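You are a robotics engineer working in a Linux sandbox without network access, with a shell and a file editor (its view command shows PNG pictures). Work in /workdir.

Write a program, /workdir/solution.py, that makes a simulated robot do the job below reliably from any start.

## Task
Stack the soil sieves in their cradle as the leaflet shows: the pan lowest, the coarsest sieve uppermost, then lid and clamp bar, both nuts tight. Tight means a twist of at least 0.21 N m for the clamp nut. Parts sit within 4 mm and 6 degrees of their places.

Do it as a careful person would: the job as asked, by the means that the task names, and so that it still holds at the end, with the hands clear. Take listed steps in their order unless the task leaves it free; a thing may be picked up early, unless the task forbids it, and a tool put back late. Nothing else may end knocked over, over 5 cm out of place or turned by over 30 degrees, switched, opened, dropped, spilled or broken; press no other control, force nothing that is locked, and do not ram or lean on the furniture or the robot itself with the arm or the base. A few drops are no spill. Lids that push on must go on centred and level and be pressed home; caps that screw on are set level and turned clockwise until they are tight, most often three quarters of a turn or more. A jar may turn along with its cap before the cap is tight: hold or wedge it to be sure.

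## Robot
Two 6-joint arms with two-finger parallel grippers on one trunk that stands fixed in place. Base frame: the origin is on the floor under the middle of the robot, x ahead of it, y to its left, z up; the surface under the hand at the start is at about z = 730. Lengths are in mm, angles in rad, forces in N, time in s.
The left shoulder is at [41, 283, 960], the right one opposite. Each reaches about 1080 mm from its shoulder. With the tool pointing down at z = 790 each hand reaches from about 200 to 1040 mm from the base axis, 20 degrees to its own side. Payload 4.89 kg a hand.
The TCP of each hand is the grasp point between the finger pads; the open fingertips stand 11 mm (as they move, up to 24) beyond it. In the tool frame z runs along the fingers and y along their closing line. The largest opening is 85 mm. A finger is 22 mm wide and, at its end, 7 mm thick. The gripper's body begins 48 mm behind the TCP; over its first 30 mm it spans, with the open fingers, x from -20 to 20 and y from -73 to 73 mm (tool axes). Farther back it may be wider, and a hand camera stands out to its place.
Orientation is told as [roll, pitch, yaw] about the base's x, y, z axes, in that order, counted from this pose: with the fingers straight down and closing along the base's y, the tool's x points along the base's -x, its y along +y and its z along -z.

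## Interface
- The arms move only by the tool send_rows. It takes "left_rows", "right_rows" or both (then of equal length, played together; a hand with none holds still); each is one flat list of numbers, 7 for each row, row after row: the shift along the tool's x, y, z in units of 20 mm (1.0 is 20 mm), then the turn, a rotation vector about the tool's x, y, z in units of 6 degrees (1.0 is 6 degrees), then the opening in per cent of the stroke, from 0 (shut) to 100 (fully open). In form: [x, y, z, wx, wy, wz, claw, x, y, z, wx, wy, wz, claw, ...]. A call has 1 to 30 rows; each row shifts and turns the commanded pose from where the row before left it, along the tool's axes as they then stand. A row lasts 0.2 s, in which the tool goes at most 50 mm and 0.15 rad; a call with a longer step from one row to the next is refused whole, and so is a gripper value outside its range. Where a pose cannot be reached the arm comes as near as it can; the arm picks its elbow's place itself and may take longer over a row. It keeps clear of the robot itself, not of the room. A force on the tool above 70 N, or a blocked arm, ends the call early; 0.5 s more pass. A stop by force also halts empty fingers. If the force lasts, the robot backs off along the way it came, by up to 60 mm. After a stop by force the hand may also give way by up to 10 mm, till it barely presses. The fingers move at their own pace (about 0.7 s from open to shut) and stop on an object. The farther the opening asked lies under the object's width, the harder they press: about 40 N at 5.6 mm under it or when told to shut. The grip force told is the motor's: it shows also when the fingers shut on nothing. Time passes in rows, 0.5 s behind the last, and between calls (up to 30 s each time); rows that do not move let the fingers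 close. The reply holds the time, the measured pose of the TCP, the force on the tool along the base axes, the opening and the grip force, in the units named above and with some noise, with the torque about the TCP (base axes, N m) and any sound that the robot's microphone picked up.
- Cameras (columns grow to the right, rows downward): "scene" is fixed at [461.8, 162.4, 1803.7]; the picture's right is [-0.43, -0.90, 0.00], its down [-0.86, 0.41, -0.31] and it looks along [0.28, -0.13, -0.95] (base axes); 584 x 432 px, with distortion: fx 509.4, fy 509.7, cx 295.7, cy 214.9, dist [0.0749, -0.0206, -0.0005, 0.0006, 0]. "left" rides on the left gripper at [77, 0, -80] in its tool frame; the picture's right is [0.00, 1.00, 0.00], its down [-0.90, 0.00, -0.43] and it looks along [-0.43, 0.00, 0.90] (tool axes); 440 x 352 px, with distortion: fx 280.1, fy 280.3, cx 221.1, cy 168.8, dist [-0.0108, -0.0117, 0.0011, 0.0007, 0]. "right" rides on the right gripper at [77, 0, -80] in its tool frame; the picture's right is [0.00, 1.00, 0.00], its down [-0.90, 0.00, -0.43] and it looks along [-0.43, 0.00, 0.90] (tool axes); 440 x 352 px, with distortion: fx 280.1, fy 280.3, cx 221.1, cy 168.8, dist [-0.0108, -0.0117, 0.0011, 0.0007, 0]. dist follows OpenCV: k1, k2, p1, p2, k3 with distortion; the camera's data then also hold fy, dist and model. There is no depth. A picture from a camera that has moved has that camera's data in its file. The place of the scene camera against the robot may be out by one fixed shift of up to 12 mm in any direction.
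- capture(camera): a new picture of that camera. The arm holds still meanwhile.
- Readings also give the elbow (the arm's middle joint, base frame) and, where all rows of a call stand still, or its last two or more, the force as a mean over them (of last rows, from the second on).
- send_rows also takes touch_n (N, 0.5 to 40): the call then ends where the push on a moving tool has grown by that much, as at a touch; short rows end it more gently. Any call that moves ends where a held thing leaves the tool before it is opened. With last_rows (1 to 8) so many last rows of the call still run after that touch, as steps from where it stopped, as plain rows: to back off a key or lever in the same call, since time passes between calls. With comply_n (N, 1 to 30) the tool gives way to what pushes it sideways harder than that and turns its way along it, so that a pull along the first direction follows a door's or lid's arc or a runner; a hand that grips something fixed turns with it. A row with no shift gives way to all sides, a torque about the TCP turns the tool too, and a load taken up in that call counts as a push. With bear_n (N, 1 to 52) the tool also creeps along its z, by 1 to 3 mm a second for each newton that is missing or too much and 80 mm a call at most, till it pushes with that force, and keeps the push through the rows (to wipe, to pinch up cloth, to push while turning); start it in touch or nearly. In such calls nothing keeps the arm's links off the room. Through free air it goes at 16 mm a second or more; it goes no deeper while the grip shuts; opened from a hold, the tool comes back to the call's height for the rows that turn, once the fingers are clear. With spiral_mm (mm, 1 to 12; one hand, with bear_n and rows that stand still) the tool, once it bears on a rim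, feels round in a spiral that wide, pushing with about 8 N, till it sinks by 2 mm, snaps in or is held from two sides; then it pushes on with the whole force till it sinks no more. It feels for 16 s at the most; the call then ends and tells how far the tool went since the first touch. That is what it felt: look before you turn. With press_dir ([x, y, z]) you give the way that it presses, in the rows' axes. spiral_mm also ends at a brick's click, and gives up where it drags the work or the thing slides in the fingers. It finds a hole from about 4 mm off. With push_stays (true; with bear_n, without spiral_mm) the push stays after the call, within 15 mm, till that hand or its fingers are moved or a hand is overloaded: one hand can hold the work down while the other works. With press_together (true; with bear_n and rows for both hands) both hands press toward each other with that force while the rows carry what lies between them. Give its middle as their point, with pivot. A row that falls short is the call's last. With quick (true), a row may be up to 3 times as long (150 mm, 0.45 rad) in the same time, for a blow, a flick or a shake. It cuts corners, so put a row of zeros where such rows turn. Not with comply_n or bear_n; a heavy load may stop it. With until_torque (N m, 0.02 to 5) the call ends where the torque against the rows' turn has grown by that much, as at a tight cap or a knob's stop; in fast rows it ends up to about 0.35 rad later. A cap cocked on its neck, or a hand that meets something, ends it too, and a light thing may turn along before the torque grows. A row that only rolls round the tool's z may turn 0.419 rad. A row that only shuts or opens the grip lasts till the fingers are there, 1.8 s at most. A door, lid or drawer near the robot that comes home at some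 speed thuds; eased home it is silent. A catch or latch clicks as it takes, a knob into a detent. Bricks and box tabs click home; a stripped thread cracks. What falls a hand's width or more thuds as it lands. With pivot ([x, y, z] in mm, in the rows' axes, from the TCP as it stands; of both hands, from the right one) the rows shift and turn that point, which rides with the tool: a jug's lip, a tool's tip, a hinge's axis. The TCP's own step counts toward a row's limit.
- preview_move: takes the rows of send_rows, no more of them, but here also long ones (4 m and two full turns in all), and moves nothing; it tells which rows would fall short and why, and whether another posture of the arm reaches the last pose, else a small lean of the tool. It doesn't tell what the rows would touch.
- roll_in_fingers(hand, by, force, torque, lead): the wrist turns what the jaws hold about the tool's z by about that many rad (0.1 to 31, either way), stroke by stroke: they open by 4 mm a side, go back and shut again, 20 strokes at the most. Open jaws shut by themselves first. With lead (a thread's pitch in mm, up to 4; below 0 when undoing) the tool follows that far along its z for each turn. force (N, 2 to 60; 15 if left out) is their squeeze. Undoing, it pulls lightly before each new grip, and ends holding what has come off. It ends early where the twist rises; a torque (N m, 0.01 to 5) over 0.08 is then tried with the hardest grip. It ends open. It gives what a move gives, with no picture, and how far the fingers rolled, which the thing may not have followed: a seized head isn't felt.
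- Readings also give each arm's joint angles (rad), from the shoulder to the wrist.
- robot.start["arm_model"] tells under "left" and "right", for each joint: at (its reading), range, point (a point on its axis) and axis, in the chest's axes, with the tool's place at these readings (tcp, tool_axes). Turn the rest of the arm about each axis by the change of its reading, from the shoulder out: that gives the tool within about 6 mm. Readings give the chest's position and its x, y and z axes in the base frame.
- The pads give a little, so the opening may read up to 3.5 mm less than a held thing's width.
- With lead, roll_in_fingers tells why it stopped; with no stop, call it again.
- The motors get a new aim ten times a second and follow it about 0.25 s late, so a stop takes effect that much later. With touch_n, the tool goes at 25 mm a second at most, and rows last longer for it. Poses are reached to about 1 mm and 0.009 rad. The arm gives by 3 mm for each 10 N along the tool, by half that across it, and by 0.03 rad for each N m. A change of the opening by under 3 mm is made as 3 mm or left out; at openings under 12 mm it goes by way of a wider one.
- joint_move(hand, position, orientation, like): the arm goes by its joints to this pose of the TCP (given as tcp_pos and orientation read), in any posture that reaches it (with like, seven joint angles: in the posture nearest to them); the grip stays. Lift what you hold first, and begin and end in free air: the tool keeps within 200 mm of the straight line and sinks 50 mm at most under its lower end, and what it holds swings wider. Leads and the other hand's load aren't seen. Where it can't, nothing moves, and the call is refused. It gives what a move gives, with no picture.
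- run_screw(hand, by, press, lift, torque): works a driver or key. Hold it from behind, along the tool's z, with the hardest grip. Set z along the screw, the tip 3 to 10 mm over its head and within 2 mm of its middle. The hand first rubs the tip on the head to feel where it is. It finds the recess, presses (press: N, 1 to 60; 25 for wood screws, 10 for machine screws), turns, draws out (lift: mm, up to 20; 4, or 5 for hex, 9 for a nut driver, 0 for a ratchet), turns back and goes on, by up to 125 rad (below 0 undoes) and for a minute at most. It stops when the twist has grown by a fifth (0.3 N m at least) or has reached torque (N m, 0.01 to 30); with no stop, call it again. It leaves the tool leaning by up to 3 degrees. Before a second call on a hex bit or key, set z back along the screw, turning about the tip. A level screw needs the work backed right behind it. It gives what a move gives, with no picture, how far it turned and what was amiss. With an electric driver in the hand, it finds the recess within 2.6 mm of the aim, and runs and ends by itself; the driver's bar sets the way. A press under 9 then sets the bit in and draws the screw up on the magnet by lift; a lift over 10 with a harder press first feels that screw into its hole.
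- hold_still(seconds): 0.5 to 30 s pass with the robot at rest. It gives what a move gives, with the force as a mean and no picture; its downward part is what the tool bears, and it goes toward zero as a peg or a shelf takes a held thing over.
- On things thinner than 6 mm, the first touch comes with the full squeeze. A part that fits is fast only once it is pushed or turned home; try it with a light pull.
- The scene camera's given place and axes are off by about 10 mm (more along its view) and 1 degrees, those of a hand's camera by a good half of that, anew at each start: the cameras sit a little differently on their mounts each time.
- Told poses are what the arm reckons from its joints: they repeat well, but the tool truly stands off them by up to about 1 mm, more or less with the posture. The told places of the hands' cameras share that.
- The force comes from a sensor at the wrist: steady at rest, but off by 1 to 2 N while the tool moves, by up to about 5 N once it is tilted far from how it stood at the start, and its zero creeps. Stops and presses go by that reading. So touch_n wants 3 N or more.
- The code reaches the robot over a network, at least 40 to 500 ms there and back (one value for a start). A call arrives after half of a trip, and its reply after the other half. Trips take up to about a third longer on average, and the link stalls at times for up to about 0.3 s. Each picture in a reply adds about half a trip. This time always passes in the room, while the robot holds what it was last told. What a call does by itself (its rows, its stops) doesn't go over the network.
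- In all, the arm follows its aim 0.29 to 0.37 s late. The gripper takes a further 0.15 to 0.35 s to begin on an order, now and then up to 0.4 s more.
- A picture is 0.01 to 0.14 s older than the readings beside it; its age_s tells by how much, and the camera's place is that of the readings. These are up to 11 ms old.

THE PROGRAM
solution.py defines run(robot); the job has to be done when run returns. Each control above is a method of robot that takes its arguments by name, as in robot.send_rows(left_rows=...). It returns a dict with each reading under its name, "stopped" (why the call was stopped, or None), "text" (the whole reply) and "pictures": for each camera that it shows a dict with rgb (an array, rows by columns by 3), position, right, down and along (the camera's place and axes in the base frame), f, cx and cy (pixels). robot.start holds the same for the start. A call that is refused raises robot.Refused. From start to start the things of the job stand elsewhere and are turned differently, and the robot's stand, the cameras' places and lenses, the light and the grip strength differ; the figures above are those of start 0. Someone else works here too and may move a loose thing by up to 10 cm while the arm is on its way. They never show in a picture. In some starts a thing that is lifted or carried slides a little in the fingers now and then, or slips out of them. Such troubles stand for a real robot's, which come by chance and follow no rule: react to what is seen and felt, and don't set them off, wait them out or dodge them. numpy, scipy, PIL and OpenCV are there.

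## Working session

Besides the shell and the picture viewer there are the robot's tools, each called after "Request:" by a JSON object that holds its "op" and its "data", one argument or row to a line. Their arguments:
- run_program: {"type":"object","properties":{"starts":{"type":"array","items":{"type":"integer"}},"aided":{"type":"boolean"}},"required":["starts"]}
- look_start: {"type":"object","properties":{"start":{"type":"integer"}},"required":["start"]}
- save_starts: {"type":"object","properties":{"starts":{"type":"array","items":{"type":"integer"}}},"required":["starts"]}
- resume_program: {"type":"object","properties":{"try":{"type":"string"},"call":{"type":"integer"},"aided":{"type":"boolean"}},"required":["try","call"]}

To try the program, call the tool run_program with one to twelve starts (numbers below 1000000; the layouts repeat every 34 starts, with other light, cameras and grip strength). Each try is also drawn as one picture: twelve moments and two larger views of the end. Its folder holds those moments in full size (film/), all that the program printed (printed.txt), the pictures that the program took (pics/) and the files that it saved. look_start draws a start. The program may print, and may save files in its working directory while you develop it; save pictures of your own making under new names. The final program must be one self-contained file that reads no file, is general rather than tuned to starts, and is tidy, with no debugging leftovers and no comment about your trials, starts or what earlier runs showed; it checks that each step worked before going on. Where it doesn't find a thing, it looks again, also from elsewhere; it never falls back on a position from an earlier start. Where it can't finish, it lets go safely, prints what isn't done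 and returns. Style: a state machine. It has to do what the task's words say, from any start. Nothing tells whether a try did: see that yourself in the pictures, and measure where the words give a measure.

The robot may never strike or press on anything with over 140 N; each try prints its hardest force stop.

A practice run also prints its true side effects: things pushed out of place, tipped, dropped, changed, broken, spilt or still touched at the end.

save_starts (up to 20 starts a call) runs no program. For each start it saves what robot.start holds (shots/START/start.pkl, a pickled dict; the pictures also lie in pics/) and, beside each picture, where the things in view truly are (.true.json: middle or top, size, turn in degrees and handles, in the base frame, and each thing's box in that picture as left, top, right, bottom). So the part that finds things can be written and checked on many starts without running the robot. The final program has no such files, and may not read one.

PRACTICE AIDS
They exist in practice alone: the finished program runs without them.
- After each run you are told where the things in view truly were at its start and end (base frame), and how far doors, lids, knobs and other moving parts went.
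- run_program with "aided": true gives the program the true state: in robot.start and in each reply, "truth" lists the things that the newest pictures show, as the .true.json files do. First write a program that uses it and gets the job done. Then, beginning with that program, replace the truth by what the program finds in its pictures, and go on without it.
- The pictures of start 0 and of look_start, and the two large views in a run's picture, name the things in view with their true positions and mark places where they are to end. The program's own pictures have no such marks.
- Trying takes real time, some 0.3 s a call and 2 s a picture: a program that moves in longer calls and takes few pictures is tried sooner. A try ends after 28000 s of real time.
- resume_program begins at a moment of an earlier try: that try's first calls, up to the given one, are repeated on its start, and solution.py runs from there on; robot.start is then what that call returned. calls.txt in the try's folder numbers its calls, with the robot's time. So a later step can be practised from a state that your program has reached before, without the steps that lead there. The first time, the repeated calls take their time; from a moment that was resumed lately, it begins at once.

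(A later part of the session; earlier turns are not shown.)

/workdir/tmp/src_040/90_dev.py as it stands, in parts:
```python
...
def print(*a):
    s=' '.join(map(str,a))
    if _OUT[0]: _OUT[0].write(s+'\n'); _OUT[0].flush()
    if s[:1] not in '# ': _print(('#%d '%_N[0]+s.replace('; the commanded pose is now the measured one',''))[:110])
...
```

View /workdir/tmp/a.png

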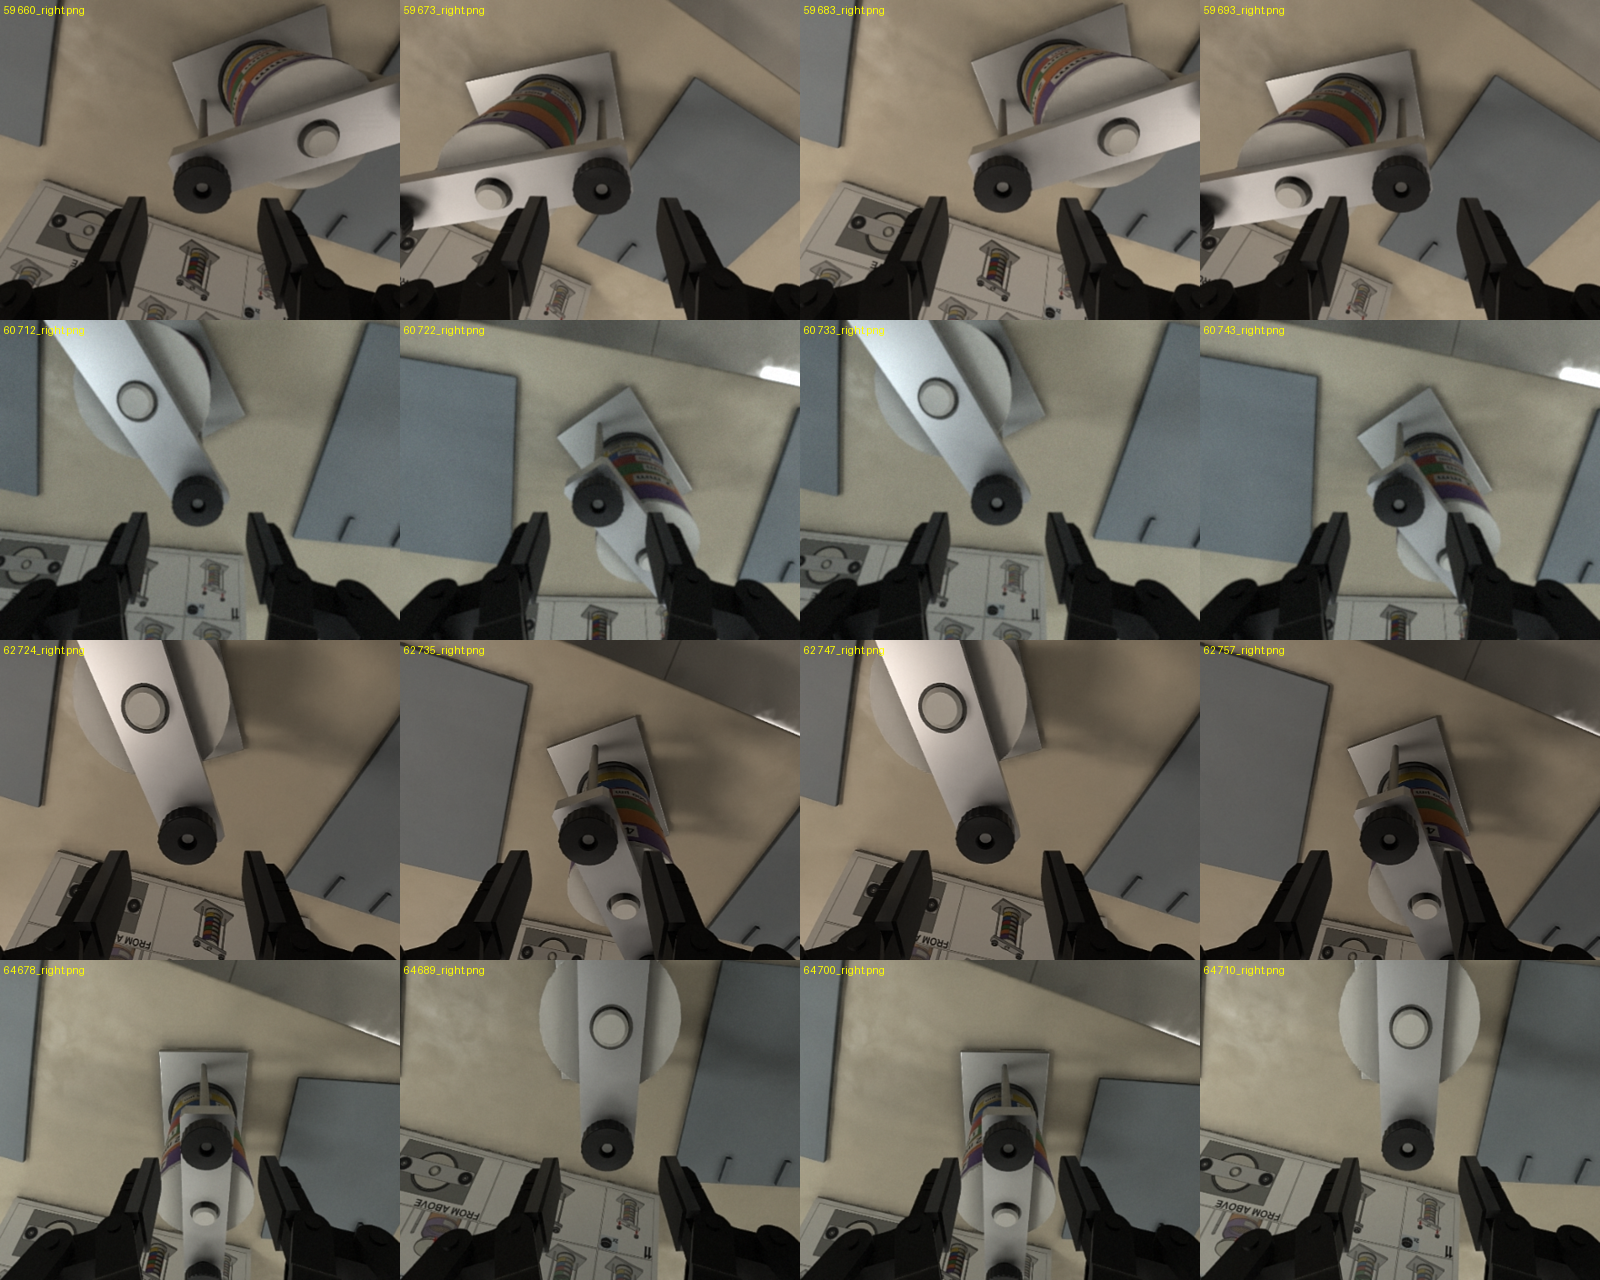

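View /workdir/tmp/b.png

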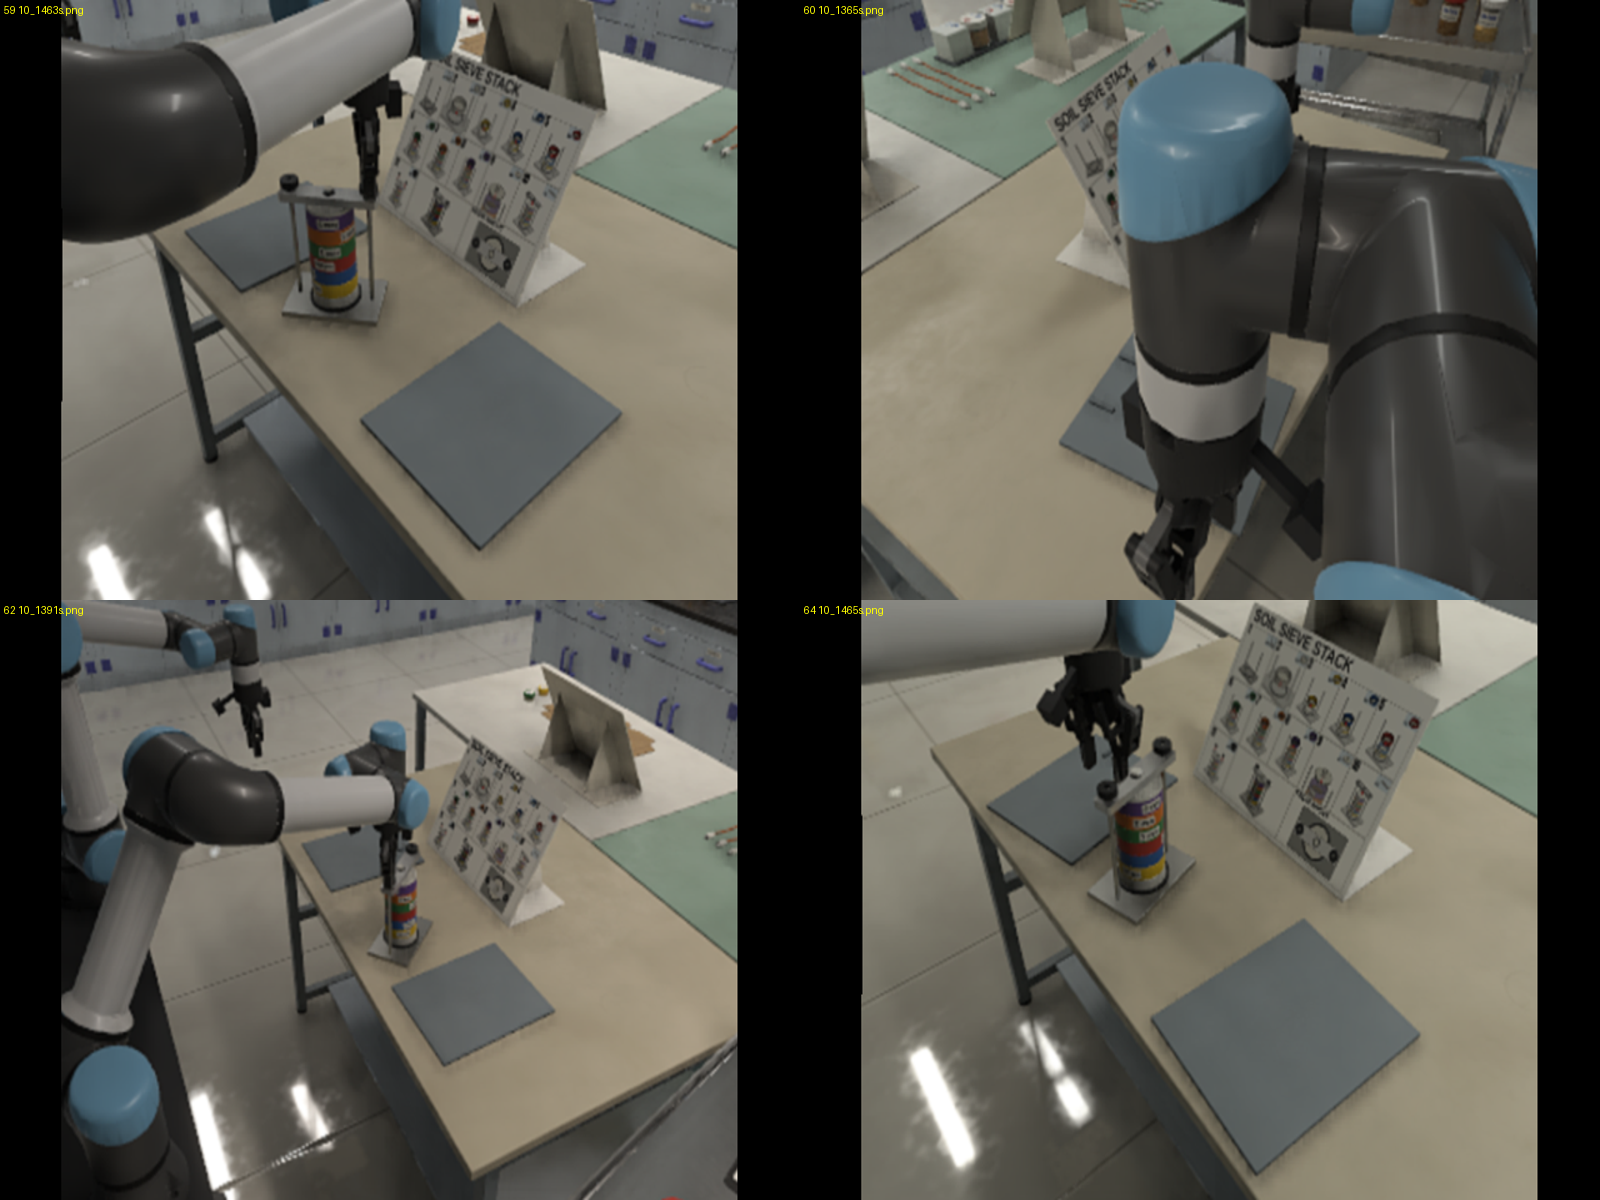

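```bash
cd /workdir; python3 -c "import solution; print('imports ok', callable(solution.run))"; grep -n -i "torque\|TIGHT\|twist" solution.py | head -40; echo ---; grep -n "open(\|imwrite\|np.load\|pickle\|truth\|\.save(" solution.py; echo ---; for s in 33 58 59 60 61 62 63 64 65 66 67; do echo "== $s"; grep -i "roll_in\|until_torque" runs/040_start$s/calls.txt | tail -2 | cut -c1-260; done
```

```text
imports ok True
795:MOST_TWIST = np.radians(160)
859:    def twist(self, pose):
864:        return self.slack(pose) > spare and abs(self.twist(pose)) < MOST_TWIST
882:        yaws = [self.heading(p) + self.twist(p) for p in (start, goal)]
1078:            cost += 6 * abs(arm.twist(pose)) + 20 * np.arccos(-pose[2, 2]) + 0.5 * max(20 - arm.slack(pose), 0)
1143:                cost = 3 * abs(arm.twist(pose)) - min(gap, 25) + 0.5 * max(20 - arm.slack(way[-1]), 0)
1179:NUT_PERCH, NUT_PLAY, THREAD_PITCH, NUT_TORQUE = POST_TOP - 4.5, 0.4, 1.25, 0.3
1207:    TIGHTEN = auto()
1214:PATIENCE = {State.SURVEY: 5, State.CHOOSE: 24, State.LINE_UP: 40, State.SET_DOWN: 30, State.TIGHTEN: 24,
1241:        self.tight = 0               # how many times in a row a nut was found tight
1257:        left = [name for name, _ in STEPS[len(self.stack):]] + ["tightening"] * (self.tight < 3)
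1316:        if arm.twist(arm.aim) > 0:
1464:            return State.TIGHTEN
1639:                   key=lambda pose: 10 * abs(pose[:3, 1] @ giver.pose[:3, 1]) + abs(taker.twist(pose)))
1783:        """Take the nut on its post from straight above and turn it by this angle; True where it gets tight first."""
1796:                                                    torque=NUT_TORQUE))
1801:        return "torque" in (stopped or "")
1809:    def tighten(self):
1810:        """Tighten the nuts by turns, till each has met the torque with the other one tight."""
1812:        self.tight = self.tight + 1 if self.turn_nut(nut, 3.0) else 0
1814:        if self.tight >= 3:
1816:        return State.TIGHTEN if self.tries(State.TIGHTEN) % TURNS_PER_CHECK else State.CHECK
---
---
== 33
595 1322.7 s roll_in_fingers
605 1345.4 s roll_in_fingers
== 58
645 1693.8 s roll_in_fingers
656 1724.0 s roll_in_fingers
== 59
629 1610.0 s roll_in_fingers
639 1636.4 s roll_in_fingers
== 60
680 1538.6 s roll_in_fingers
692 1565.3 s roll_in_fingers
== 61
674 1594.2 s roll_in_fingers
684 1620.2 s roll_in_fingers
== 62
692 1530.2 s roll_in_fingers
703 1554.0 s roll_in_fingers
== 63
678 1675.0 s roll_in_fingers
689 1701.1 s roll_in_fingers
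== 64
647 1623.6 s roll_in_fingers
657 1650.3 s roll_in_fingers
== 65
625 1478.0 s roll_in_fingers
635 1502.1 s roll_in_fingers
== 66
572 1372.4 s roll_in_fingers
584 1398.4 s roll_in_fingers
== 67
627 1532.1 s roll_in_fingers
637 1559.1 s roll_in_fingers
```

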